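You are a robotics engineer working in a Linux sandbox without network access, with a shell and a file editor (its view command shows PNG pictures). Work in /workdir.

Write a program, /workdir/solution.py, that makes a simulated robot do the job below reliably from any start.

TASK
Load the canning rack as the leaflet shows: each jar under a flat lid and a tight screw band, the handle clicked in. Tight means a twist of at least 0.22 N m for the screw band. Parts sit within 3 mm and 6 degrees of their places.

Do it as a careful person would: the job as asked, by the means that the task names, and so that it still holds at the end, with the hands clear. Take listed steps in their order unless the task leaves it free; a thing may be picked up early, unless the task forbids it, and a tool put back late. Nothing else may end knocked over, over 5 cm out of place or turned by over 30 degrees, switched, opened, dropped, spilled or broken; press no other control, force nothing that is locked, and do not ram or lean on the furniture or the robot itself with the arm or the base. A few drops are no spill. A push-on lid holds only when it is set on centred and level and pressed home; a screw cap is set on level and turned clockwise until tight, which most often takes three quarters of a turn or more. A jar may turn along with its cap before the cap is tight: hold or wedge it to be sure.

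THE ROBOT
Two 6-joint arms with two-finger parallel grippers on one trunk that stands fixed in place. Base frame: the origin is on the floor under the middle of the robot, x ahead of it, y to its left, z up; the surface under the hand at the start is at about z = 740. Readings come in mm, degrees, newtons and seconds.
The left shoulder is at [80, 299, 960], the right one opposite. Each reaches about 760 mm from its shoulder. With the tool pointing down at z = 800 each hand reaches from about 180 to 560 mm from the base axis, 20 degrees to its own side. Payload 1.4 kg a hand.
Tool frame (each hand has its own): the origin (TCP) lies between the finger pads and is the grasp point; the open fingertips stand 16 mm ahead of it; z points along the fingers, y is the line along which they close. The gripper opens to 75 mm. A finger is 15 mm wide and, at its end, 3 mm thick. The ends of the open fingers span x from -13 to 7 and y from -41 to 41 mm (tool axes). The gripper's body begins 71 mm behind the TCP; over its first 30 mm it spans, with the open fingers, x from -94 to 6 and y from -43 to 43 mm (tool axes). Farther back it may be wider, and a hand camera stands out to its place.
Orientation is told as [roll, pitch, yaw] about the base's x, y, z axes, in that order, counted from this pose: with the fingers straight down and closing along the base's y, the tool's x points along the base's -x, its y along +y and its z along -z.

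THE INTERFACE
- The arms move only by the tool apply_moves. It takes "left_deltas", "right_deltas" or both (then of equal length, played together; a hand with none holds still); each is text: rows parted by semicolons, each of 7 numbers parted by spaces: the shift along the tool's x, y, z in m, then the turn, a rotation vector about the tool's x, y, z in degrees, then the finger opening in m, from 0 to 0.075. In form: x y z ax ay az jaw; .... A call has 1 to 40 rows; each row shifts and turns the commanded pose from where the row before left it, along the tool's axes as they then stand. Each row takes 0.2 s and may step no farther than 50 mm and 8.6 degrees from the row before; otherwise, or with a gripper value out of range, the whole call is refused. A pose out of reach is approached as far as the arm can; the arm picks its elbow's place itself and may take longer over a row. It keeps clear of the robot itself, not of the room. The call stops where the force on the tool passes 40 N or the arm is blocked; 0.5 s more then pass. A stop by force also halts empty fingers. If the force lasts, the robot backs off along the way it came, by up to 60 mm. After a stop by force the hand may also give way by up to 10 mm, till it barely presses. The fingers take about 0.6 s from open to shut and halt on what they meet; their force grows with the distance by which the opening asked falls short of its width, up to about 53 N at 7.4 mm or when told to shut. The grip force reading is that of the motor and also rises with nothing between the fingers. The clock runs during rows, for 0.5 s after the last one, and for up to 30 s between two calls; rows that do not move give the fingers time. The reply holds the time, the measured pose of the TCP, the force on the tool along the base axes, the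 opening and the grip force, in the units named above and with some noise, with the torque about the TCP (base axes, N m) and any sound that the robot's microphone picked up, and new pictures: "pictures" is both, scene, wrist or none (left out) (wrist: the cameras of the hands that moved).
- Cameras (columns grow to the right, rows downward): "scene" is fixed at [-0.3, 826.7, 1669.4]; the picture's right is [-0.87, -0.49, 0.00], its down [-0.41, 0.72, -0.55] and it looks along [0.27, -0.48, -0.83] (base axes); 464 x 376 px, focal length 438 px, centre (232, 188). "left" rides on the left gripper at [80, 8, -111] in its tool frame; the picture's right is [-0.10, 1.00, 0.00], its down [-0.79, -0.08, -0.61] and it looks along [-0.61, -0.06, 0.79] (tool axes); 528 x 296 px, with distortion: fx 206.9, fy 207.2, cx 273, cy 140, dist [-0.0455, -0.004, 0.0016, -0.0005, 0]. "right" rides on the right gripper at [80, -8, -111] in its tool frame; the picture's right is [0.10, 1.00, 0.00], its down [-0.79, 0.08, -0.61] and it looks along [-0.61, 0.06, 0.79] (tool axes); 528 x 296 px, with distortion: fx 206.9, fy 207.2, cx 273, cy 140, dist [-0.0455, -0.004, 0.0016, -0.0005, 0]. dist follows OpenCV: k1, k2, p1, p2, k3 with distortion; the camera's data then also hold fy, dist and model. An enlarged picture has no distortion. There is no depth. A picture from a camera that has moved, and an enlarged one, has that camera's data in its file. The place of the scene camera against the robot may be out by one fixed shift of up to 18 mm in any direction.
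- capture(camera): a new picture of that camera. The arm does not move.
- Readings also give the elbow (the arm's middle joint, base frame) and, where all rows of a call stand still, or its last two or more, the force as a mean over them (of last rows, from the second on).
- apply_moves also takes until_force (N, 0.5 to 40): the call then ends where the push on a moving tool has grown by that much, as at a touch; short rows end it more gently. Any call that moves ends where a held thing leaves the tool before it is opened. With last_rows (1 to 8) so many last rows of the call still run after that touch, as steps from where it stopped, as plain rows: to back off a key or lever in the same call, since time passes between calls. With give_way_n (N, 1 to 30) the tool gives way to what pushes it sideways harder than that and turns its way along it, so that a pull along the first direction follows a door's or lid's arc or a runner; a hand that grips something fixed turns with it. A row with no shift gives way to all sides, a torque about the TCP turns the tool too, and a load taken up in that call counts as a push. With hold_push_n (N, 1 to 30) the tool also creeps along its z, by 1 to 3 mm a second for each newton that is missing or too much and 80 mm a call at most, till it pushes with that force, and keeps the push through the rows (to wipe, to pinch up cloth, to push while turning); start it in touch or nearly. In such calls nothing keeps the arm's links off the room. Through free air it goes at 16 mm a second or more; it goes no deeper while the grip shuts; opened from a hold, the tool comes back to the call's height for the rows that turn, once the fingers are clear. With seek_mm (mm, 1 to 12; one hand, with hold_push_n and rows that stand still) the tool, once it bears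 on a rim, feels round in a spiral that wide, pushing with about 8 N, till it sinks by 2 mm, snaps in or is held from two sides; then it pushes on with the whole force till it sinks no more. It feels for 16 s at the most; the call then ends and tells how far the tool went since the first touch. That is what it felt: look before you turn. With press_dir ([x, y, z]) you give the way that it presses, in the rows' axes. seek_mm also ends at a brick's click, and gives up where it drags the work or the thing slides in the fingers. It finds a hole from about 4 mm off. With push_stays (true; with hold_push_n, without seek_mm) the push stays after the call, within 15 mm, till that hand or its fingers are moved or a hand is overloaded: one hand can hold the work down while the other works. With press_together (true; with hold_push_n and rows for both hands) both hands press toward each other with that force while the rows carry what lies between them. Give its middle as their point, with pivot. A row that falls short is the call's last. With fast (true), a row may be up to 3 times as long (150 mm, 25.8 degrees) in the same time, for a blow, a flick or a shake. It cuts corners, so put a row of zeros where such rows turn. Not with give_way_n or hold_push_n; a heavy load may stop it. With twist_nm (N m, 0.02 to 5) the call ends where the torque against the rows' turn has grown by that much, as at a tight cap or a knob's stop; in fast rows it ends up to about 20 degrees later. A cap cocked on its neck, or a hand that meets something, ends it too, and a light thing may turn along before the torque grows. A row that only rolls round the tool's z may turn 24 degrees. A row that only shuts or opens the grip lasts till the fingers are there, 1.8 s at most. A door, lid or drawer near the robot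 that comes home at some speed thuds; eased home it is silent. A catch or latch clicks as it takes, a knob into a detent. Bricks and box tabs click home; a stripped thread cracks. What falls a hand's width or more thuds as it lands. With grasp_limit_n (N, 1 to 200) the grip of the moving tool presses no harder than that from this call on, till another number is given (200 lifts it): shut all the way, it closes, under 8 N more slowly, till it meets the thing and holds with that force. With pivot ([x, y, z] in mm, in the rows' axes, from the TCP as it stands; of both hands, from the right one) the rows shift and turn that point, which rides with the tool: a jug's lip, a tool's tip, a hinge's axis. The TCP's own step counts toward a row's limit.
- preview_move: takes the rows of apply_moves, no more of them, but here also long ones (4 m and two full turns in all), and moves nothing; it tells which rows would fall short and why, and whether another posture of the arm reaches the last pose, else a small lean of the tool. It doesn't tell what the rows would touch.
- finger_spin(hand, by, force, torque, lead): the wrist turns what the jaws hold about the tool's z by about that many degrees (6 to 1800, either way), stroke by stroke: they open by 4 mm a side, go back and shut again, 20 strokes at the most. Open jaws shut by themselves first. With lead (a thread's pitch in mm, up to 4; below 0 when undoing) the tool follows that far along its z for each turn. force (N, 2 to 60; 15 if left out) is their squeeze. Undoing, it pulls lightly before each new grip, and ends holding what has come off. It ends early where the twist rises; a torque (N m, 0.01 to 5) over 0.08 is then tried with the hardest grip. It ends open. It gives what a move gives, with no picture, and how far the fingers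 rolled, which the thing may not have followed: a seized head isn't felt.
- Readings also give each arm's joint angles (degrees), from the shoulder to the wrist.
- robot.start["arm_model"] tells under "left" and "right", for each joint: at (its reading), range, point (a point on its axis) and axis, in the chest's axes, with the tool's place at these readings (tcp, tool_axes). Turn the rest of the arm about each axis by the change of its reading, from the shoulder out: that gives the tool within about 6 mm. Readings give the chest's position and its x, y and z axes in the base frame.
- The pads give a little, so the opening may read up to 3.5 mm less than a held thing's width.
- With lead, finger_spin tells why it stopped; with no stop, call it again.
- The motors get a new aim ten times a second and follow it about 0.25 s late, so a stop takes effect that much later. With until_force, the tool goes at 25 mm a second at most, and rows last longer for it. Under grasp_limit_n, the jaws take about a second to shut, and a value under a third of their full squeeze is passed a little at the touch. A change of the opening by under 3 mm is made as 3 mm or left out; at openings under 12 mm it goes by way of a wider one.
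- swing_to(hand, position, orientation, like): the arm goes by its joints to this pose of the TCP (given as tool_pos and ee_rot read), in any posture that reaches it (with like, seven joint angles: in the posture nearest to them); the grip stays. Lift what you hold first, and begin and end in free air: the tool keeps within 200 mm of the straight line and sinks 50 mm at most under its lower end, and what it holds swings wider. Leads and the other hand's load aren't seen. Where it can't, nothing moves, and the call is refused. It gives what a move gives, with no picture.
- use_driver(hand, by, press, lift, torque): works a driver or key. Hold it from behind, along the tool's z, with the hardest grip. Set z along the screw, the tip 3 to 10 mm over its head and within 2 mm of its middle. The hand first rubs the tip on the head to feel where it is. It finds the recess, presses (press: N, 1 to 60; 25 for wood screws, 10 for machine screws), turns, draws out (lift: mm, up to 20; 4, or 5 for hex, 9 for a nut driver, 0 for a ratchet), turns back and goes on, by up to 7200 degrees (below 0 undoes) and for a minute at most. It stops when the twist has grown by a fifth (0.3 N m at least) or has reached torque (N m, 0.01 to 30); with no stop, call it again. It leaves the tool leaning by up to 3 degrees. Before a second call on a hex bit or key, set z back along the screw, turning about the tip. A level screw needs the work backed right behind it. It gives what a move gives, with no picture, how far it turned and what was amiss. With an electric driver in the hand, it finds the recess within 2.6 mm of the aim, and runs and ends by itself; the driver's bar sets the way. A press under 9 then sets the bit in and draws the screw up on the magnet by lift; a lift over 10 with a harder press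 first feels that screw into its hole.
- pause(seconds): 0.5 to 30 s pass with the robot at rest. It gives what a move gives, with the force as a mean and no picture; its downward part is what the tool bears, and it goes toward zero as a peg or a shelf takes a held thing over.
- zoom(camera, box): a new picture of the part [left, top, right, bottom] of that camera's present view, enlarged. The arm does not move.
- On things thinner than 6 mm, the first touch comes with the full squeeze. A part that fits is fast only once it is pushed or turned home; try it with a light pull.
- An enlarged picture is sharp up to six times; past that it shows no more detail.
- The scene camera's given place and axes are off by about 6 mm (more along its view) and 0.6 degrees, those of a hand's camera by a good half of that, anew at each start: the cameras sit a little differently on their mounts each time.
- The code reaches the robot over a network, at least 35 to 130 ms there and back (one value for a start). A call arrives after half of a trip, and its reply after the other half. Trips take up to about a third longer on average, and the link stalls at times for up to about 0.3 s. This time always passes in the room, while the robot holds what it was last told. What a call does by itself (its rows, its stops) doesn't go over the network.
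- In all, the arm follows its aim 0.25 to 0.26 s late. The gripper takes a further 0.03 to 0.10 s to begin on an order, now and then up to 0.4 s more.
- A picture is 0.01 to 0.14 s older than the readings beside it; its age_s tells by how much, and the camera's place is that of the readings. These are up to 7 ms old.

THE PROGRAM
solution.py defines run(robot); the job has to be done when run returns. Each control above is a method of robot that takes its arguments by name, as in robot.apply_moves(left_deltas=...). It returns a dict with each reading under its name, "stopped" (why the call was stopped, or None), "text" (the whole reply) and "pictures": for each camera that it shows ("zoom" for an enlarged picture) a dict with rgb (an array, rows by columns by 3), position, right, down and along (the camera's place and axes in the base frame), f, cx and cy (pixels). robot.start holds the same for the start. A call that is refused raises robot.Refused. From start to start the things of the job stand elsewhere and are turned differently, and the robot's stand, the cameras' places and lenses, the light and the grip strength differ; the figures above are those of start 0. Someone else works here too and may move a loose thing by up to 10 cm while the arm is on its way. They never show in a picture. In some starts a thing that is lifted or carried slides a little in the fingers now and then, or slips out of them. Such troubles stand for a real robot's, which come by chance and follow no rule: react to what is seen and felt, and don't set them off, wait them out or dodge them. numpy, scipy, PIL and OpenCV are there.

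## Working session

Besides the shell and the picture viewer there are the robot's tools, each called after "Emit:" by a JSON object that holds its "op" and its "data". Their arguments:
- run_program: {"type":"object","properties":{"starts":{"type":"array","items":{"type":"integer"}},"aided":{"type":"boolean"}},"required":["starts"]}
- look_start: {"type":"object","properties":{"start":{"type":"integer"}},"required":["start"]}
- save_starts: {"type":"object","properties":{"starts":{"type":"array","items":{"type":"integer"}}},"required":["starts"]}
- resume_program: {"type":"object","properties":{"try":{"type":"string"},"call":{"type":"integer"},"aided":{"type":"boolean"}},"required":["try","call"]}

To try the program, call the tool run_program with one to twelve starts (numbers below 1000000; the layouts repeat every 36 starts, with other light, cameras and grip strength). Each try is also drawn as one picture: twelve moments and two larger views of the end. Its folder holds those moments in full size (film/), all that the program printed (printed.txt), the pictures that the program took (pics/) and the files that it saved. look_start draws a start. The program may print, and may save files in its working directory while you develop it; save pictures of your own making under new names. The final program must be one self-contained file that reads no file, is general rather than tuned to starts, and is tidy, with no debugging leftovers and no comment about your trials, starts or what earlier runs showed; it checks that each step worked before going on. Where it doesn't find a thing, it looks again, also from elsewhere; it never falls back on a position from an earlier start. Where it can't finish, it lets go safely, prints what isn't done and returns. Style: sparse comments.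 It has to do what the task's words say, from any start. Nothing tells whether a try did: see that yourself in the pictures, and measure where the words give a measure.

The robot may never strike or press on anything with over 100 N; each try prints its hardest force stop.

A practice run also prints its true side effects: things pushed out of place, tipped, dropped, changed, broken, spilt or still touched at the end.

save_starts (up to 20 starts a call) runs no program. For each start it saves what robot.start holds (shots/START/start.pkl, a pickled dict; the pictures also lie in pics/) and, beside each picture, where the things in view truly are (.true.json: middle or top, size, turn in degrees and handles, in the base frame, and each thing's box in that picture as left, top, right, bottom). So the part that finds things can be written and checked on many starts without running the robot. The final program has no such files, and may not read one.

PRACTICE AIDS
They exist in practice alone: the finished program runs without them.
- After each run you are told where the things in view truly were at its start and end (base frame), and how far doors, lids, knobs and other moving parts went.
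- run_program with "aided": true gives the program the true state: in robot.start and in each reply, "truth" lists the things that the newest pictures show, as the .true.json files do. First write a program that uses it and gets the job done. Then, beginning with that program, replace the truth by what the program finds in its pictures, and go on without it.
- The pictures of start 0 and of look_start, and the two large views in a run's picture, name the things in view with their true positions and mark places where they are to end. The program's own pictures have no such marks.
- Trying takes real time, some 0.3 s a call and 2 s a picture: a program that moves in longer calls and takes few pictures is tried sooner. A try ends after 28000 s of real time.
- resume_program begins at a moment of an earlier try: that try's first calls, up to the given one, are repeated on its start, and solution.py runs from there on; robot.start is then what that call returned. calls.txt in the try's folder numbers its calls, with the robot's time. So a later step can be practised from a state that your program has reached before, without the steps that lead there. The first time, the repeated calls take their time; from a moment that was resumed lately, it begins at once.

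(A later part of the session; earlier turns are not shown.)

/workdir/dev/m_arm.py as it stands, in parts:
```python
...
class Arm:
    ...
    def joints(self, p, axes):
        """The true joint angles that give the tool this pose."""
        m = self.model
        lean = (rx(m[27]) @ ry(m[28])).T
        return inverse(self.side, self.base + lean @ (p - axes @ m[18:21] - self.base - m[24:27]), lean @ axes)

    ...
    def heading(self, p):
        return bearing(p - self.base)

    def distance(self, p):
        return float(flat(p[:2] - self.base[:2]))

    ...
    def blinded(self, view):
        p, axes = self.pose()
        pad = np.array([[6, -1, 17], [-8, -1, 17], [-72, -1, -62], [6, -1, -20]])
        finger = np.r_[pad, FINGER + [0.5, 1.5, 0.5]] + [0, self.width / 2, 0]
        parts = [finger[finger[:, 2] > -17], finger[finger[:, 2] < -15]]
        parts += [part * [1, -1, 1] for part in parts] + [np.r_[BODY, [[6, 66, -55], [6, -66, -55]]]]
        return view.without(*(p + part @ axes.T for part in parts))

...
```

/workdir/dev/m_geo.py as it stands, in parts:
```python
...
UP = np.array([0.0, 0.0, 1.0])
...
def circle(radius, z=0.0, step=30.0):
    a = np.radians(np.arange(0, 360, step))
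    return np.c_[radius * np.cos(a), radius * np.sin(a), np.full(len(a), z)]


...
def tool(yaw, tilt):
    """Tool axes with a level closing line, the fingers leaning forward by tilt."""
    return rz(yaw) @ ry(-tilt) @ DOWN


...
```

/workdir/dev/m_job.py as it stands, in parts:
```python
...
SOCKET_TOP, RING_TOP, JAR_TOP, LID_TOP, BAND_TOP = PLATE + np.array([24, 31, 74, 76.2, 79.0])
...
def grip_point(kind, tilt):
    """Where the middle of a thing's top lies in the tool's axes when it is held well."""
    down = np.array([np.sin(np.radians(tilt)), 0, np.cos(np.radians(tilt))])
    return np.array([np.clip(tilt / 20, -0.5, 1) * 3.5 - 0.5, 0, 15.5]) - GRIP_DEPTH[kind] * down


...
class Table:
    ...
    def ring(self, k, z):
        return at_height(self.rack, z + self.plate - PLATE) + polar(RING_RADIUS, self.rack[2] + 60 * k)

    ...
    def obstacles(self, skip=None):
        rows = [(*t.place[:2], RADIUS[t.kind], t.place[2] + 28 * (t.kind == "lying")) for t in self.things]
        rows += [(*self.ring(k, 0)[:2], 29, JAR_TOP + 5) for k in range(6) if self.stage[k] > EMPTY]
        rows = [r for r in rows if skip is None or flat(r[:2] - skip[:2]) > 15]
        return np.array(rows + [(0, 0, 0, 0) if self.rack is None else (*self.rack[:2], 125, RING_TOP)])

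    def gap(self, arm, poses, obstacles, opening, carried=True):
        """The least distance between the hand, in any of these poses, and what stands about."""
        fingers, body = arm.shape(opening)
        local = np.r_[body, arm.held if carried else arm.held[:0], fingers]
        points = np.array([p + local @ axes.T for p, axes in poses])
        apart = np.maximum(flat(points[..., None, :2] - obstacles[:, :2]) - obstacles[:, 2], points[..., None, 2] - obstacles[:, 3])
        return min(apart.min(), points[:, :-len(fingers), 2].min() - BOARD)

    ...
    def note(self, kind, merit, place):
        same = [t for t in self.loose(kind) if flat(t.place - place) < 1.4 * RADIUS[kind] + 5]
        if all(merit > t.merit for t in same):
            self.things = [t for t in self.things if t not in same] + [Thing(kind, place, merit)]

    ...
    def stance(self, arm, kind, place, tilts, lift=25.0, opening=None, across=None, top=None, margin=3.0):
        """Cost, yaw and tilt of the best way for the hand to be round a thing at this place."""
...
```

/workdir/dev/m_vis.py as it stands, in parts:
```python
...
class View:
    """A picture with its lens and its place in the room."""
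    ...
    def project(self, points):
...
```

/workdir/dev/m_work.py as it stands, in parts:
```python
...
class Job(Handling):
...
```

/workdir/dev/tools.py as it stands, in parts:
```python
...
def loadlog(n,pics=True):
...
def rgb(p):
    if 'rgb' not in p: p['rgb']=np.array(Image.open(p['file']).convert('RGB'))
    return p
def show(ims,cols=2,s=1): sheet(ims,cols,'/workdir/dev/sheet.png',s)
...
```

View /workdir/dev/s1.png

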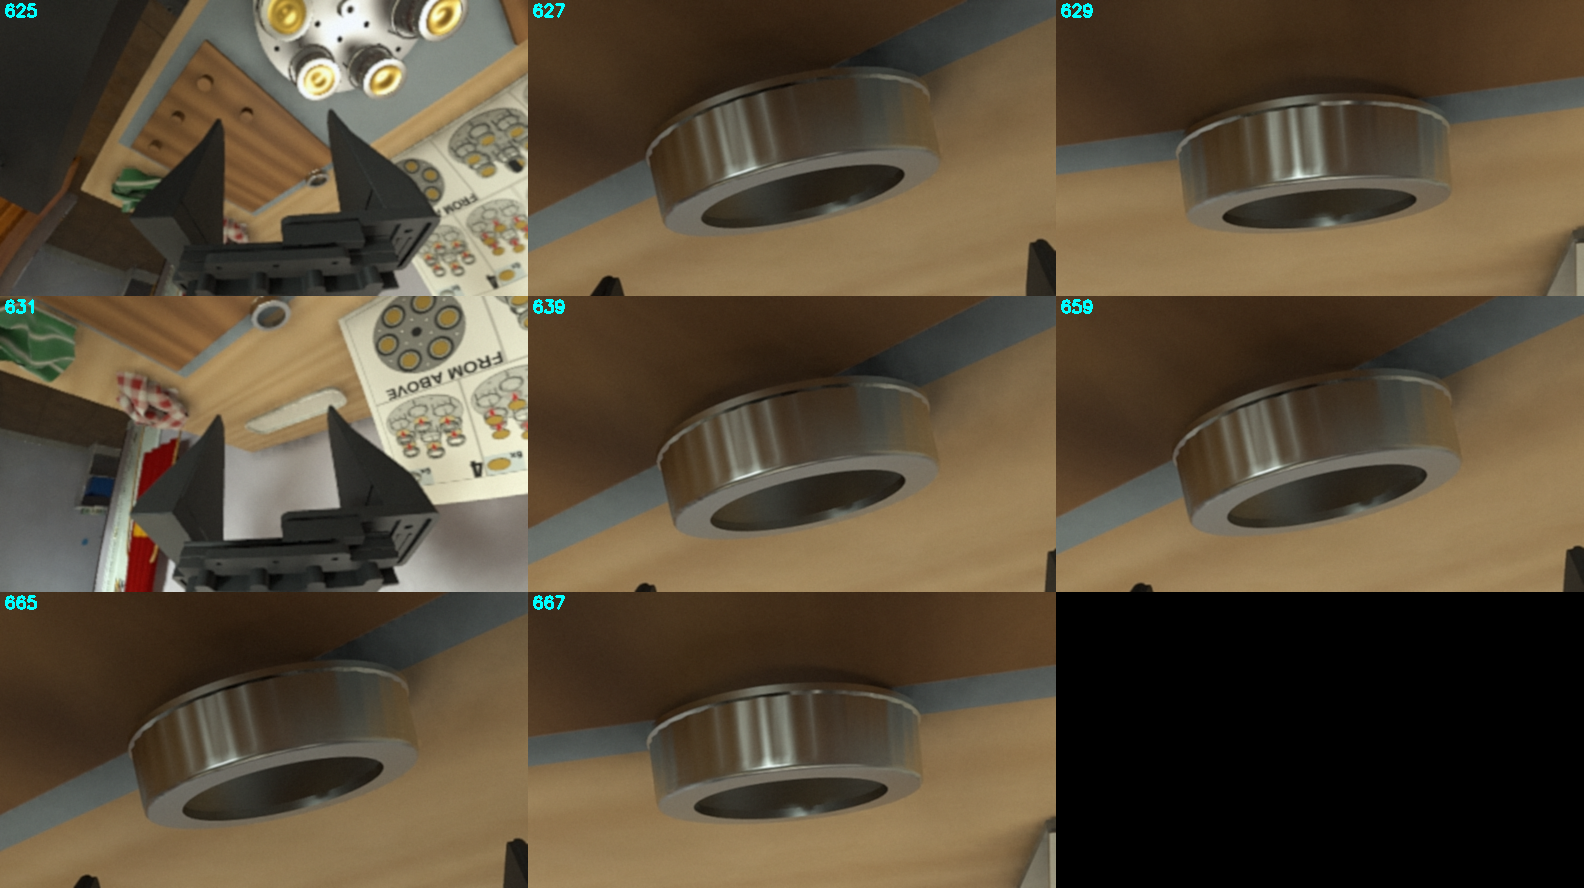

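View /workdir/dev/sheet.png

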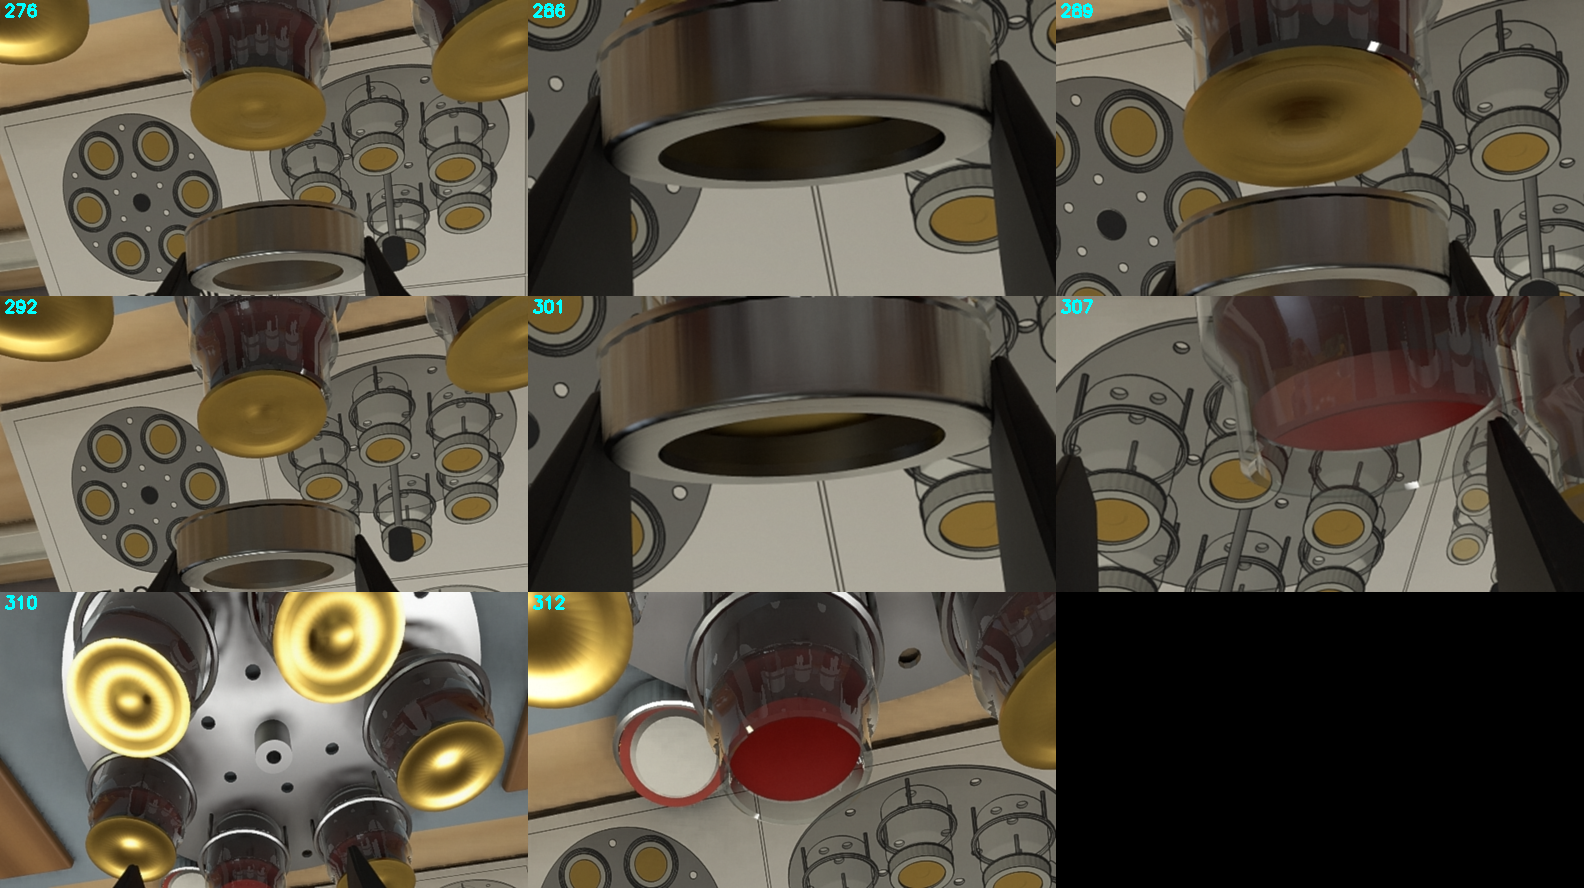

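```bash
cd /workdir; for s in 0 12 13; do echo "### $s"; grep -E "target lid|hook |  drawn|  level|  wiggled|  depth" runs/024_start$s/notes.txt | cut -d' ' -f3- | sed 's/(jar.*//' | awk '/target/{printf "\n"}{printf "%s |", $0}' | sed 's/  */ /g'; echo; done
```

```text
### 0

target lid [0.98 -0.70 -0.75] 0.92 (481 250 821 -178 0) |hook 0.00 29.30 [0.2 0.2 -2.1] 95.60 | drawn [-2.0 -0.1 -2.7] | level [-5.4 0.0 -5.6] | depth 5.72 0.43 |
target lid [1.6 -0.4 -0.3] 1.82 (478 335 821 -113 0) |hook 0.00 10.12 [0.4 1.3 -2.1] 65.24 | drawn [-3.8 -0.1 -2.7] | level [-5.7 -0.2 -5.8] | depth 6.25 0.74 |
target lid [1.29 1.02 -0.12] 2.77 (409 206 821 -104 0) |hook 0.00 9.76 [0.63 -0.97 0.58] 88.23 | drawn [-5.1 -1.2 0.1] | level [-6.0 -0.7 -4.9] | depth 5.39 0.87 |
target lid [1.9 0.3 -0.1] 1.95 (403 376 821 -112 0) |hook 0.00 15.29 [-0.6 0.3 -1.7] 97.84 | drawn [-5.1 -0.6 -2.4] | level [-5.4 -0.3 -5.9] | depth 6.40 0.24 |
target lid [-1.0 -2.6 -0.4] 0.37 (332 243 821 -139 0) |hook 0.00 38.88 [6.0 -0.4 2.5] 135.20 | drawn [2.4 -1.9 2.5] | level [3.7 -2.2 -0.3] | wiggled [3.6 -2.7 -0.6] | depth 0.44 1.22 |
target lid [0.09 -1.35 -0.44] 0.45 (334 246 821 -141 0) |hook 0.00 40.49 [3.8 -1.1 2.1] 137.32 | drawn [1.9 -1.9 2.5] | level [2.7 -1.7 -0.4] | wiggled [2.0 -2.4 -0.3] | depth 0.15 0.64 |
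target lid [-0.44 0.45 -0.63] 0.52 (333 247 821 -142 0) |hook 0.00 42.02 [2.1 -2.0 3.9] 138.49 | drawn [2.9 -2.8 3.3] | level [-0.0 -2.6 -0.1] | wiggled [0.2 -2.9 0.0] | depth -0.15 3.54 |
target lid [0.57 0.28 -0.57] 0.47 (334 246 821 -144 0) |hook 0.00 40.15 [3.8 0.3 -1.6] 137.07 | drawn [-2.7 -1.0 -1.7] | level [3.2 -1.3 -0.6] | wiggled [3.6 -1.5 -0.8] | depth 0.60 3.75 |
target lid [0.1 -1.9 -1.0] 0.65 (334 245 821 -145 0) |hook 0.00 45.47 [-1.4 3.0 -3.1] 140.86 | drawn [-2.8 0.7 -3.6] | level [-1.8 1.6 -6.3] | depth 6.19 0.10 |
target lid [-0.38 0.49 -0.04] 3.14 (330 329 821 -128 0) |hook 0.00 9.34 [-0.6 0.4 -2.7] 114.80 | drawn [-0.9 -0.6 -3.4] | level [-4.9 -0.6 -6.2] | depth 6.39 1.98 |
### 12

target lid [0.10 -1.17 1.23] 0.53 (554 206 821 -169 0) |hook 0.00 43.87 [-1.3 0.1 -3.7] 86.02 | drawn [-1.9 1.1 -3.6] | level [-4.3 0.9 -6.8] | depth 6.62 0.67 |
target lid [-0.44 -0.77 0.98] 0.42 (529 125 821 -143 0) |hook 0.00 37.79 [-0.2 -0.0 -2.9] 81.50 | drawn [-3.0 -0.9 -3.0] | level [-6.3 0.3 -5.7] | depth 5.51 3.23 |
target lid [1.22 0.85 0.73] 0.38 (498 269 821 -137 0) |hook 0.00 23.85 [-1.4 0.8 -3.6] 80.15 | drawn [-2.9 0.4 -3.6] | level [-5.6 0.8 -6.2] | depth 6.00 1.69 |
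target lid [0.01 -0.17 0.94] 1.65 (445 107 821 -151 0) |hook 0.00 14.34 [-0.7 0.7 -3.0] 58.49 | drawn [-5.2 0.3 -3.7] | level [-6.6 -0.2 -5.8] | depth 5.72 2.82 |
target lid [0.33 1.36 1.16] 0.31 (415 251 821 -164 0) |hook 0.00 32.88 [-0.3 0.8 -3.8] 117.58 | drawn [-2.2 0.7 -4.0] | level [-3.8 -0.1 -7.6] | depth 7.51 0.58 |
target lid [0.31 0.73 0.80] 0.91 (389 171 821 -156 0) |hook 0.00 29.79 [-1.2 0.0 -3.6] 114.82 | drawn [-0.9 -0.8 -4.1] | level [-3.6 -0.2 -7.2] | depth 6.86 0.66 |
### 13

target lid [0.6 1.5 0.6] 0.47 (425 169 821 -140 0) |hook 0.00 43.31 [0.2 -1.7 -3.8] 107.97 | drawn [-3.6 -2.2 -3.9] | level [-5.0 -0.7 -5.5] | depth 5.28 2.45 |
target lid [0.4 2.1 0.5] 1.58 (366 112 821 -160 0) |hook 0.00 24.55 [-0.7 0.5 -1.8] 106.64 | drawn [-3.5 0.6 -4.0] | level [-5.7 -0.1 -5.8] | depth 5.64 3.80 |
target lid [3.0 4.4 -1.1] 0.21 (406 254 821 -125 0) |hook 0.00 14.64 [0.44 0.16 0.14] 97.56 | drawn [-5.0 1.3 -1.7] | level [-8.4 -0.2 -3.6] | wiggled [-8.2 -0.1 -3.9] | depth 4.08 3.94 |
target lid [-0.26 0.21 0.13] 1.44 (284 133 821 160 0) |hook 0.00 9.47 [1.17 -0.42 0.63] 111.69 | drawn [-4.8 2.4 -0.4] | level [-7.1 1.1 -5.4] | depth 5.56 4.02 |
target lid [2.0 1.2 -0.4] 2.08 (323 275 821 -129 0) |hook 0.00 10.14 [0.84 1.25 -0.09] 114.68 | drawn [-2.7 0.8 -2.6] | level [-6.0 0.7 -5.2] | depth 5.26 2.21 |
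```

```bash
cd /workdir/dev; cat > st.py <<'EOF'
"""Loads the program's state at a saved moment, without a robot: from st import *; job=at(run,start,call)"""
import os,sys,pickle,glob
from tools import loadlog,rgb,show
os.makedirs('/tmp/st',exist_ok=True); _cwd=os.getcwd()
_src=''.join(open('/workdir/dev/'+f).read() for f in 'm_geo.py m_vis.py m_arm.py m_job.py m_work.py m_dev.py'.split())
os.chdir('/tmp/st'); exec(compile(_src,'solution','exec')); os.chdir(_cwd)
np.set_printoptions(precision=2,suppress=True,linewidth=170)
class _R:
    class Refused(Exception): pass
    _n=0; clock=0; truth=[]
def at(run,s,n):
    f=open('/workdir/runs/%03d_start%d/states.pkl'%(run,s),'rb'); st=None
    while True:
        try: m,x=pickle.load(f)
        except EOFError: break
        if m<=n: st=x
    r=_R(); L=loadlog((run,s)); r.start=L[0][3]
    for p in r.start['pictures'].values(): rgb(p)
    job=Job(r); job.restore(st); job.L=L
    return job
def view_at(job,n,hand='left'):
    e=job.L[n]; note=e[3]['note']; p=rgb(list(e[3]['pictures'].values())[0]); arm=getattr(job,hand)
    v=View(p,*note['camera']); old=arm.pose; arm.pose=lambda *a: note['pose']; arm.width=note['width']; v=arm.blinded(v); del arm.pose
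    return v
EOF
cat > g6.py <<'EOF'
from st import *
job=at(24,2,266); arm=job.left
for k in (5,0,4):
    t=job.ring(k,JAR_TOP); print('ring',k,arm.distance(t))
    for tilt in (25,28,30,32,34,36,38,41,44,46,48,50,52):
        ax=tool(arm.heading(t),tilt); row=[]
        for dz in (5,20,30):
            p=t+dz*UP-ax@grip_point('band',41)
            row.append((round(float((arm.joints(p,ax)-arm.model[:6])[2])),round(float(job.gap(arm,[(p,ax)],job.obstacles(t),54,False)))))
        print('  ',tilt,row,job.stance(arm,'band',t,[tilt],30,64,margin=5.0))
EOF
python3 g6.py
```

```text
ring 5 602.3625301460022
   25 [(14, 18), (14, 22), (14, 26)] None
   28 [(35, 18), (30, 22), (24, 26)] None
   30 [(44, 18), (40, 22), (38, 26)] None
   32 [(51, 18), (48, 22), (46, 26)] (np.float64(31.245912577636815), -7.744199133593129, 32)
   34 [(56, 17), (54, 22), (52, 26)] (np.float64(29.666361191067434), -7.744199133593129, 34)
   36 [(61, 17), (59, 22), (58, 26)] (np.float64(28.54423148504775), -7.744199133593129, 36)
   38 [(66, 16), (64, 22), (63, 26)] (28.0, -7.744199133593129, 38)
   41 [(72, 9), (70, 22), (69, 25)] (np.float64(48.11351840937355), 37.25580086640687, 41)
   44 [(77, 2), (76, 17), (75, 25)] (np.float64(47.45063557701834), 37.25580086640687, 44)
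   46 [(81, 0), (79, 12), (79, 22)] (np.float64(47.31153162567714), 37.25580086640687, 46)
   48 [(84, -3), (83, 7), (82, 17)] (np.float64(47.35151620713344), 37.25580086640687, 48)
   50 [(87, -9), (86, 2), (85, 12)] (np.float64(47.537432454122325), 37.25580086640687, 50)
   52 [(89, -15), (88, 0), (88, 7)] (48.75, 37.25580086640687, 52)
ring 0 588.3225565018794
   25 [(36, 25), (31, 26), (27, 26)] None
   28 [(48, 25), (45, 26), (43, 26)] (np.float64(28.892241484767652), 0.33108037526444456, 28)
   30 [(54, 25), (52, 26), (50, 26)] (np.float64(27.027794572556918), 0.33108037526444456, 30)
   32 [(60, 25), (58, 26), (56, 26)] (np.float64(25.706320322797144), 0.33108037526444456, 32)
   34 [(64, 25), (63, 26), (61, 26)] (np.float64(24.751231495815247), 0.33108037526444456, 34)
   36 [(69, 21), (67, 26), (66, 26)] (26.0, 0.33108037526444456, 36)
   38 [(73, 16), (71, 26), (70, 26)] (28.0, 0.33108037526444456, 38)
   41 [(78, 9), (77, 24), (76, 26)] (33.25, -14.668919624735555, 41)
   44 [(83, 2), (82, 17), (81, 26)] (36.25, -14.668919624735555, 44)
   46 [(86, -3), (85, 12), (84, 22)] (38.25, -14.668919624735555, 46)
   48 [(89, -8), (88, 7), (87, 17)] (40.25, -14.668919624735555, 48)
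   50 [(92, -13), (91, 2), (90, 12)] (42.25, -14.668919624735555, 50)
   52 [(95, -18), (94, -3), (93, 7)] (44.25, -14.668919624735555, 52)
ring 4 543.8862930993886
   25 [(66, 27), (64, 29), (62, 31)] (np.float64(15.260716621513765), -13.92233675141542, 25)
   28 [(72, 28), (70, 29), (69, 31)] (18.0, -13.92233675141542, 28)
   30 [(76, 28), (74, 30), (73, 31)] (20.0, -13.92233675141542, 30)
   32 [(80, 29), (78, 30), (77, 31)] (22.0, -13.92233675141542, 32)
   34 [(83, 27), (82, 30), (81, 31)] (24.0, -13.92233675141542, 34)
   36 [(87, 25), (85, 31), (84, 31)] (26.0, -13.92233675141542, 36)
   38 [(90, 26), (88, 31), (87, 31)] (28.0, -13.92233675141542, 38)
   41 [(94, 27), (93, 27), (92, 30)] (31.0, -13.92233675141542, 41)
   44 [(98, 26), (97, 27), (96, 28)] (34.0, -13.92233675141542, 44)
   46 [(101, 24), (100, 27), (99, 27)] (36.0, -13.92233675141542, 46)
   48 [(104, 23), (103, 27), (102, 27)] (38.0, -13.92233675141542, 48)
   50 [(106, 23), (105, 27), (104, 27)] (40.0, -13.92233675141542, 50)
   52 [(108, 22), (107, 26), (107, 26)] (42.0, -13.92233675141542, 52)
```

```bash
cd /workdir; grep -v "travel" runs/024_start12/notes.txt | sed -n '/== /,/^318/p' | cut -c1-200 | head -190
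```

```text
47 78s == 0 (0 0 0 0 0 0)
   identify jar [481.6 597.5 828.8] [-4.6 -3.5 4.8] share 0.87/0.5 lean [0.00 -0.00 0.00]
49 82s pick left jar [481.6 597.5 828.8] (11.42 35.24 20)
51 86s at [0.91 -0.40 1.15] 64.25
52 87s width 54.60
55 94s hold [-6.5 -0.0 -12.4] [-7.3 -0.0 -11.7] 0.86 [-0.82 -0.14 0.00]
56 94s track 17 [0.40 1.12 -0.14] 747.38
58 97s over ring [1.0 0.2 10.0]
59 99s in ring [-0.8 -1.1 -11.1]
60 101s down [-0.56 -0.97 0.10]
   identify jar [556.0 208.8 821.4] [0.68 -0.85 0.03] share 0.96/0.5 lean [0.00 -0.00 0.00]
63 104s == 5 (1 0 0 0 0 0)
   identify jar [517.2 510.6 827.6] [-3.1 -1.0 3.6] share 0.96/0.5 lean [0.00 -0.00 0.00]
65 108s pick left jar [517.2 510.6 827.6] (8.26 24.69 15)
67 112s at [0.31 0.48 -0.14] 59.72
68 113s width 55.00
71 119s hold [-5.4 -0.0 -14.1] [-4.3 0.1 -13.6] 0.89 [-0.88 0.31 0.00]
72 119s track 12 [0.22 -1.47 0.13] 747.22
77 126s over ring [0.0 -0.5 9.1]
78 129s in ring [-1.1 -0.5 -9.9]
79 131s down [-0.99 -0.60 0.54]
   identify jar [531.1 126.7 821.1] [0.10 -0.32 -0.08] share 0.97/0.5 lean [-0.00 0.00 0.00]
82 134s == 1 (1 0 0 0 0 1)
   identify jar [388.2 626.5 829.5] [-3.8 -2.7 5.5] share 0.88/0.5 lean [0.00 -0.00 0.00]
84 139s pick left jar [388.2 626.5 829.5] (0.00 44.76 10)
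87 143s at [-1.06 -0.25 0.10] 68.21
88 145s width 55.00
91 151s hold [-4.7 -0.0 -14.0] [-3.2 0.0 -14.4] 0.92 [-0.63 0.53 0.00]
92 151s track 13 [0.17 1.16 -0.23] 746.46
97 158s over ring [-0.5 -0.1 6.9]
98 160s in ring [-2.3 -0.9 -11.7]
99 162s down [-2.3 -0.6 1.7]
   identify jar [498.3 270.6 821.3] [0.55 -0.80 0.89] share 0.98/0.5 lean [0.00 0.00 0.00]
102 165s == 4 (1 1 0 0 0 1)
   identify jar [496.3 418.9 825.6] [-2.1 -1.4 1.6] share 0.99/0.5 lean [0.00 -0.00 0.00]
104 168s pick left jar [496.3 418.9 825.6] (0.00 15.34 10)
106 171s at [-0.37 1.01 1.05] 75.01
107 173s width 54.60
110 179s hold [-3.9 -0.0 -13.2] [0.4 0.2 -12.2] 0.62 [-0.55 0.64 0.00]
111 179s track 9 [0.04 -0.95 0.46] 745.82
115 185s over ring [-0.5 -0.1 6.6]
116 187s in ring [0.0 0.6 3.0]
119 190s hold [0.4 0.2 -12.2] [0.2 0.2 -11.7] 0.62 [-0.41 0.28 0.00]
120 190s track 10 [0.02 -0.68 -0.08] 745.55
123 195s over ring [0.5 -0.8 7.7]
124 197s in ring [2.8 -1.7 3.1]
127 200s hold [0.2 0.2 -11.7] [0.5 0.1 -12.3] 0.52 [-0.38 -0.51 0.00]
128 200s track 10 [-0.14 -0.56 0.06] 745.67
132 206s over ring [0.6 -0.1 7.4]
133 208s in ring [2.9 -0.6 3.2]
136 211s hold [0.2 0.2 -11.7] [0.6 0.1 -12.3] 0.54 [-0.41 -0.53 0.00]
137 211s track 10 [0.07 -0.21 -0.16] 745.67
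141 217s over ring [0.4 -0.5 7.4]
142 219s in ring [2.8 -1.7 2.7]
145 222s hold [0.2 0.2 -11.7] [0.7 0.1 -12.4] 0.59 [-0.23 -0.18 0.00]
146 222s track 10 [0.07 0.59 0.15] 745.31
152 231s over ring [1.0 0.0 9.1]
153 233s in ring [1.3 -1.2 3.6]
156 236s hold [0.7 0.1 -12.4] [0.7 0.2 -12.3] 0.53 [-0.13 -0.17 0.00]
157 236s track 10 [-0.18 -0.32 -0.13] 746.05
162 243s over ring [1.2 -0.5 9.5]
163 245s in ring [2.4 -0.6 3.3]
164 247s TROUBLE the jar does not go into its ring
166 249s == 4 (1 1 0 0 0 1)
168 251s hold [0.7 0.1 -12.4] [0.9 0.1 -12.6] 0.60 [-0.08 -0.13 0.00]
169 251s track 10 [0.04 0.44 0.09] 745.68
175 259s over ring [-0.0 -0.7 7.5]
176 261s in ring [2.6 -1.1 3.4]
179 264s hold [0.9 0.1 -12.6] [1.0 0.1 -12.6] 0.58 [-0.17 -0.25 0.00]
180 264s track 10 [-0.03 -0.13 -0.00] 745.79
183 268s over ring [-0.4 -0.7 7.5]
184 271s in ring [1.0 -0.9 3.6]
187 274s hold [1.0 0.1 -12.6] [1.1 0.2 -12.8] 0.57 [-0.51 -0.58 0.00]
188 274s track 10 [-0.25 -0.66 0.03] 745.80
192 280s over ring [0.4 0.5 7.7]
193 282s in ring [2.3 -1.6 3.9]
196 285s hold [1.1 0.2 -12.8] [1.1 0.1 -12.8] 0.57 [-0.18 -0.23 0.00]
197 285s track 10 [0.26 0.36 0.06] 745.56
201 291s over ring [0.1 -0.3 7.9]
202 293s in ring [0.6 -0.3 3.5]
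205 296s hold [1.1 0.1 -12.8] [1.3 0.2 -12.9] 0.52 [-0.47 -0.50 0.00]
206 296s track 10 [0.16 -0.96 -0.22] 745.52
209 300s over ring [-0.1 -0.3 7.1]
210 302s in ring [0.2 -1.2 3.7]
213 306s hold [1.1 0.1 -12.8] [1.5 0.2 -13.2] 0.49 [-0.30 -0.45 0.00]
214 306s track 10 [0.2 2.1 0.3] 745.53
217 310s over ring [0.9 -0.7 8.6]
218 312s in ring [2.9 -1.7 4.1]
219 314s TROUBLE the jar does not go into its ring
221 316s == 4 (1 1 0 0 0 1)
224 323s put down jar [496.3 418.9 824.0] [3.6 1.7 4.6]
   identify jar [505.7 421.4 826.0] [5.8 0.9 2.0] share 0.97/0.5 lean [0.00 -0.00 0.00]
228 327s pick left jar [505.7 421.4 826.0] (0.00 15.32 10)
230 330s at [0.15 0.58 -0.61] 70.71
231 332s width 54.60
232 !! apply_moves stopped in row 5 (left hand): the held thing left the tool; the commanded pose is now the measured one ['stopped in row 5 (left hand): the held thing left the tool; the commanded po
233 335s TROUBLE the left arm stopped: stopped in row 5 (left hand): the held thing left the tool; the commanded pose is now the measured one
238 341s scan ((jar [395.1 412.6 824.0] 0.83) (jar [392.2 503.4 824.0] 0.68) (jar [509.4 420.4 824.0] 0.76))
240 345s scan ((jar [395.1 412.6 824.0] 0.83) (jar [392.2 503.4 824.0] 0.68) (jar [509.4 420.4 824.0] 0.76) (handle [620.5 426.7 911.0] 0.59))
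242 348s scan ((jar [395.1 412.6 824.0] 0.83) (jar [392.2 503.4 824.0] 0.68) (handle [620.5 426.7 911.0] 0.59) (jar [506.6 421.4 824.0] 0.84))
244 351s scan ((jar [395.1 412.6 824.0] 0.83) (handle [620.5 426.7 911.0] 0.59) (jar [506.6 421.4 824.0] 0.84) (jar [390.0 504.7 824.0] 0.70))
244 351s == 4 (1 1 0 0 0 1)
   identify jar [506.8 418.8 825.5] [0.2 -2.6 1.5] share 0.98/0.5 lean [0.00 -0.00 0.00]
246 355s pick left jar [506.8 418.8 825.5] (0.00 15.21 10)
248 358s at [-0.2 -0.1 2.1] 70.72
249 360s width 54.30
252 365s hold [-3.8 -0.0 -12.2] [-3.3 -0.0 -12.7] 0.91 [-0.02 0.48 -0.00]
253 365s track 10 [-0.37 -1.23 -0.37] 746.21
257 371s over ring [0.8 -1.1 9.5]
258 373s in ring [-1.6 0.2 -11.5]
259 375s down [-1.3 0.0 1.6]
   identify jar [448.2 106.5 821.5] [-0.05 -0.02 1.28] share 0.97/0.5 lean [-0.00 0.00 0.00]
262 379s == 2 (1 1 0 0 1 1)
   identify jar [389.4 501.6 826.8] [-0.6 -3.1 2.8] share 0.98/0.5 lean [0.00 -0.00 0.00]
264 382s pick left jar [389.4 501.6 826.8] (0.00 31.81 10)
267 387s at [-0.0 0.4 1.6] 97.81
268 388s width 55.00
271 394s hold [-3.2 -0.0 -12.7] [-2.6 0.1 -12.9] 0.91 [-0.49 0.41 0.00]
272 394s track 12 [0.1 2.2 -0.0] 746.58
275 399s over ring [0.3 -0.2 8.4]
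276 401s in ring [-1.1 -0.3 -11.8]
277 402s down [-1.21 -0.66 1.03]
   identify jar [415.6 251.8 821.4] [0.96 -0.27 0.81] share 0.99/0.5 lean [0.00 -0.00 0.00]
280 406s == 3 (1 1 1 0 1 1)
   identify jar [396.5 411.5 825.7] [1.4 -1.1 1.7] share 0.95/0.5 lean [0.00 -0.00 0.00]
282 408s pick left jar [396.5 411.5 825.7] (0.00 18.58 10)
284 412s at [0.92 0.06 1.36] 107.90
285 413s width 54.80
288 419s hold [-2.8 0.0 -12.9] [-2.2 0.1 -12.7] 0.92 [-0.68 -0.11 0.00]
289 419s track 6 [0.08 -1.26 0.05] 746.18
296 428s over ring [-1.1 0.5 8.0]
297 431s in ring [-1.4 -0.7 -11.4]
298 432s down [-1.00 -0.59 0.74]
   identify jar [390.2 168.9 821.4] [-0.09 -0.47 1.19] share 0.95/0.5 lean [-0.00 -0.00 0.00]
301 436s == 0 (1 1 1 1 1 1)
   identify lid [459.1 -203.5 774.5] [-1.1 -3.1 2.5] share 0.93/0.5 lean [0.78 1.39 0.00]
303 440s pick left lid [459.1 -203.5 774.5] (36.81 -51.35 41)
307 446s at [-0.21 -0.61 1.46] 52.86
308 447s width 46.60
311 453s hold [0.0 0.0 11.7] [1.0 0.0 10.0] 0.80 [-2.1 -0.4 0.0]
   identify jar [557.2 207.6 820.5] [1.49 -0.82 0.37] share 0.89/0.5 lean [0.00 0.00 0.00]
318 462s lid at 6.77 [1.03 -1.31 0.78] 96.73
321 465s == 5 (3 1 1 1 1 1)
   identify lid [373.4 -205.3 775.4] [-2.3 -6.4 3.4] share 0.94/0.5 lean [0.77 1.17 0.00]
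323 470s pick left lid [373.4 -205.3 775.4] (24.00 -57.67 34)
327 475s at [0.85 -0.06 0.19] 63.18
328 477s width 46.40
331 482s hold [-0.0 -0.0 10.2] [1.3 -0.0 8.7] 0.92 [-1.49 -1.34 -0.00]
   identify jar [530.2 125.5 821.6] [-1.09 -1.43 1.38] share 0.97/0.5 lean [-0.00 0.00 0.00]
339 493s lid at 7.72 [-0.47 -0.39 -0.51] 94.26
   identify lid [530.7 126.6 823.5] [-0.57 -0.39 1.13] share 1.00/0.5 lean [-0.21 -0.28 0.00]
342 496s lid off [-0.57 -0.39 1.13] 0.35 (529 125 821 -143 0) (529 125 784 48 0)
342 496s == 1 (3 1 1 1 1 3)
   identify lid [457.1 -113.4 773.7] [-2.7 -4.1 1.7] share 0.93/0.5 lean [0.71 1.36 0.00]
344 500s pick left lid [457.1 -113.4 773.7] (20.00 -45.68 30)
348 505s at [-0.6 -1.1 1.6] 65.66
349 507s width 47.10
352 512s hold [0.8 0.0 11.1] [2.0 0.0 9.7] 1.02 [-0.9 -1.6 0.0]
   identify jar [496.8 270.5 821.7] [-0.6 0.3 1.5] share 0.94/0.5 lean [0.00 -0.00 0.00]
356 517s lid at 6.55 [-0.40 -0.40 -0.91] 107.51
   identify lid [498.3 269.6 823.4] [0.84 -0.66 1.07] share 1.00/0.5 lean [0.15 -0.47 0.00]
359 520s lid off [0.84 -0.66 1.07] 0.49 (498 269 821 -137 0) (498 269 784 133 0)
359 520s == 4 (3 3 1 1 1 3)
   identify lid [373.0 -114.4 774.2] [-2.0 -5.3 2.2] share 0.93/0.5 lean [0.67 1.23 0.00]
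361 525s pick left lid [373.0 -114.4 774.2] (7.26 -52.41 15)
363 528s at [0.6 -1.4 2.2] 58.44
364 529s width 46.40
367 534s hold [2.3 0.0 10.7] [3.8 0.1 10.5] 1.01 [-1.48 -1.14 -0.00]
   identify jar [448.1 106.6 821.4] [-0.46 -0.89 1.23] share 1.00/0.5 lean [-0.00 0.00 0.00]
370 538s lid at 5.17 [-0.35 0.15 -0.87] 87.55
   identify lid [448.2 106.6 823.8] [-0.28 -0.81 1.44] share 0.99/0.5 lean [0.6 1.8 0.0]
373 541s lid off [-0.28 -0.81 1.44] 1.91 (445 107 821 -151 0) (446 107 784 30 0)
373 541s == 2 (3 3 1 1 3 3)
   identify lid [455.7 -21.3 773.7] [-2.8 -2.5 1.7] share 0.94/0.5 lean [-0.44 0.33 0.00]
375 544s pick left lid [455.7 -21.3 773.7] (8.09 -23.66 15)
378 549s at [-0.56 0.44 -0.65] 62.58
379 550s width 47.10
382 555s hold [-0.0 0.0 9.4] [-0.4 0.0 9.3] 1.02 [-0.29 -0.56 0.00]
   identify jar [415.5 251.2 821.1] [0.76 0.48 0.95] share 0.98/0.5 lean [0.00 -0.00 0.00]
385 559s lid at 7.29 [0.56 -0.43 0.88] 109.98
   identify lid [416.1 250.0 822.8] [1.43 -0.71 0.46] share 1.00/0.5 lean [0.29 -0.66 0.00]
388 562s lid off [1.43 -0.71 0.46] 0.72 (415 251 821 -164 0) (415 251 784 -166 0)
388 562s == 3 (3 3 3 1 3 3)
   identify lid [371.8 -23.0 773.8] [0.0 -5.3 1.8] share 0.92/0.5 lean [1.8 0.6 0.0]
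390 566s pick left lid [371.8 -23.0 773.8] (0.00 -45.54 10)
393 570s at [-0.6 -0.6 -1.6] 80.65
394 572s width 47.10
397 576s hold [-1.4 0.0 8.3] [-0.1 -0.1 8.2] 0.91 [-1.1 -1.5 -0.0]
   identify jar [390.1 168.3 821.2] [-0.15 -1.01 1.06] share 0.92/0.5 lean [-0.00 -0.00 0.00]
401 582s lid at 8.00 [0.47 0.39 0.80] 105.21
```

```bash
cd /workdir/dev; cat > g7.py <<'EOF'
from st import *
job=at(24,12,102); arm=job.left
ims=[]
for n in (110,127,168,252):
    v=view_at(job,n); p,ax=job.L[n][3]['note']['pose']; im=cv2.resize(v.rgb,None,fx=1.5,fy=1.5)
    for top,col in (([-3.9,0,-13.2],(0,255,0)),([0.4,0.2,-12.2],(0,255,255))):
        c=p+ax@top
        for q in v.project(c+circle(20.55,-7.4,10)): cv2.circle(im,tuple(int(x) for x in q*1.5),1,col,-1)
    ims.append(im)
    print(n,[(t['name'],t['centre'],t['tilt']) for t in job.L[n][3]['truth'] if t['centre'][2]>800],p+ax@[-3.9,0,-13.2])
show(ims,2,1.0)
EOF
python3 g7.py; cat ov.py | head -30; grep -n "slip\|left the tool" ../runs/0[12]*/notes.txt | grep TROUBLE | cut -c1-150
```

```text
110 [('filled jelly jar', [445.0, 102.0, 874.0], 2)] [447.38 104.39 916.1 ]
127 [('filled jelly jar', [456.0, 103.0, 880.0], 3)] [457.14 103.91 921.97]
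168 [('filled jelly jar', [455.0, 103.0, 878.0], 3)] [456.81 103.84 919.85]
252 [('filled jelly jar', [448.0, 99.0, 876.0], 1)] [449.49  99.67 914.47]
from tools import *
exec(open('m_geo.py').read()); exec(open('m_vis.py').read())
def overlay(view,kind,c,axes,size=560,extra=()):
    px=view.project(c+circle(33,-3,30)@axes.T); lo=px.min(0); hi=px.max(0); mid=(lo+hi)/2; half=(hi-lo).max()/2; k=size/(2*half)
    M=np.array([[k,0,size/2-k*mid[0]],[0,k,size*0.4-k*mid[1]]])
    im=cv2.warpAffine(view.rgb,M,(size,int(size*0.8)),flags=cv2.INTER_CUBIC)
    im=(255*(im/255.)**0.7).astype(np.uint8)
    ring=circle(1.0,0,9); facing=ring@polar(1,bearing((view.p-c)@axes))
    for r,z,lo,hi in list(OUTLINE[kind])+list(extra):
        for q in view.project(c+(ring[(facing>=lo)&(facing<=hi)]*r+z*UP)@axes.T)@M[:,:2].T+M[:,2]:
            cv2.circle(im,(int(q[0]*16),int(q[1]*16)),20,(0,255,0) if (r,z,lo,hi) in OUTLINE[kind] else (255,0,255),-1,cv2.LINE_AA,4)
    return im
if __name__=='__main__':
    D=pickle.load(open('D21.pkl','rb')); kind,role=sys.argv[1:3]; R=[d for d in D if d['kind']==kind and d['role']==role]
    ims=[]
    for d in R[::max(1,len(R)//6)][:6]:
        v=View(rgb(d['pic']),*d['cam']); c,a,sh=measure(v,kind,d['c'],3,6.0)
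        im=overlay(v,kind,c,a,extra=[(26.8,-14,0.1,1),(25,-14,-1,-0.5)] if kind=='band' else []); cv2.putText(im,f"{d['s']}:{d['n']} {sh:.2f}",(4,16),0,.55,(0,255,255),2); ims.append(im)
    show(ims,3,1)
../runs/021_start17/notes.txt:75:94 145s TROUBLE the left arm stopped: stopped in row 4 (left hand): the held thing left the tool; the commanded pose 
../runs/021_start17/notes.txt:130:172 256s TROUBLE the left arm stopped: stopped in row 4 (left hand): the held thing left the tool; the commanded pos
../runs/024_start12/notes.txt:158:233 335s TROUBLE the left arm stopped: stopped in row 5 (left hand): the held thing left the tool; the commanded pos
```

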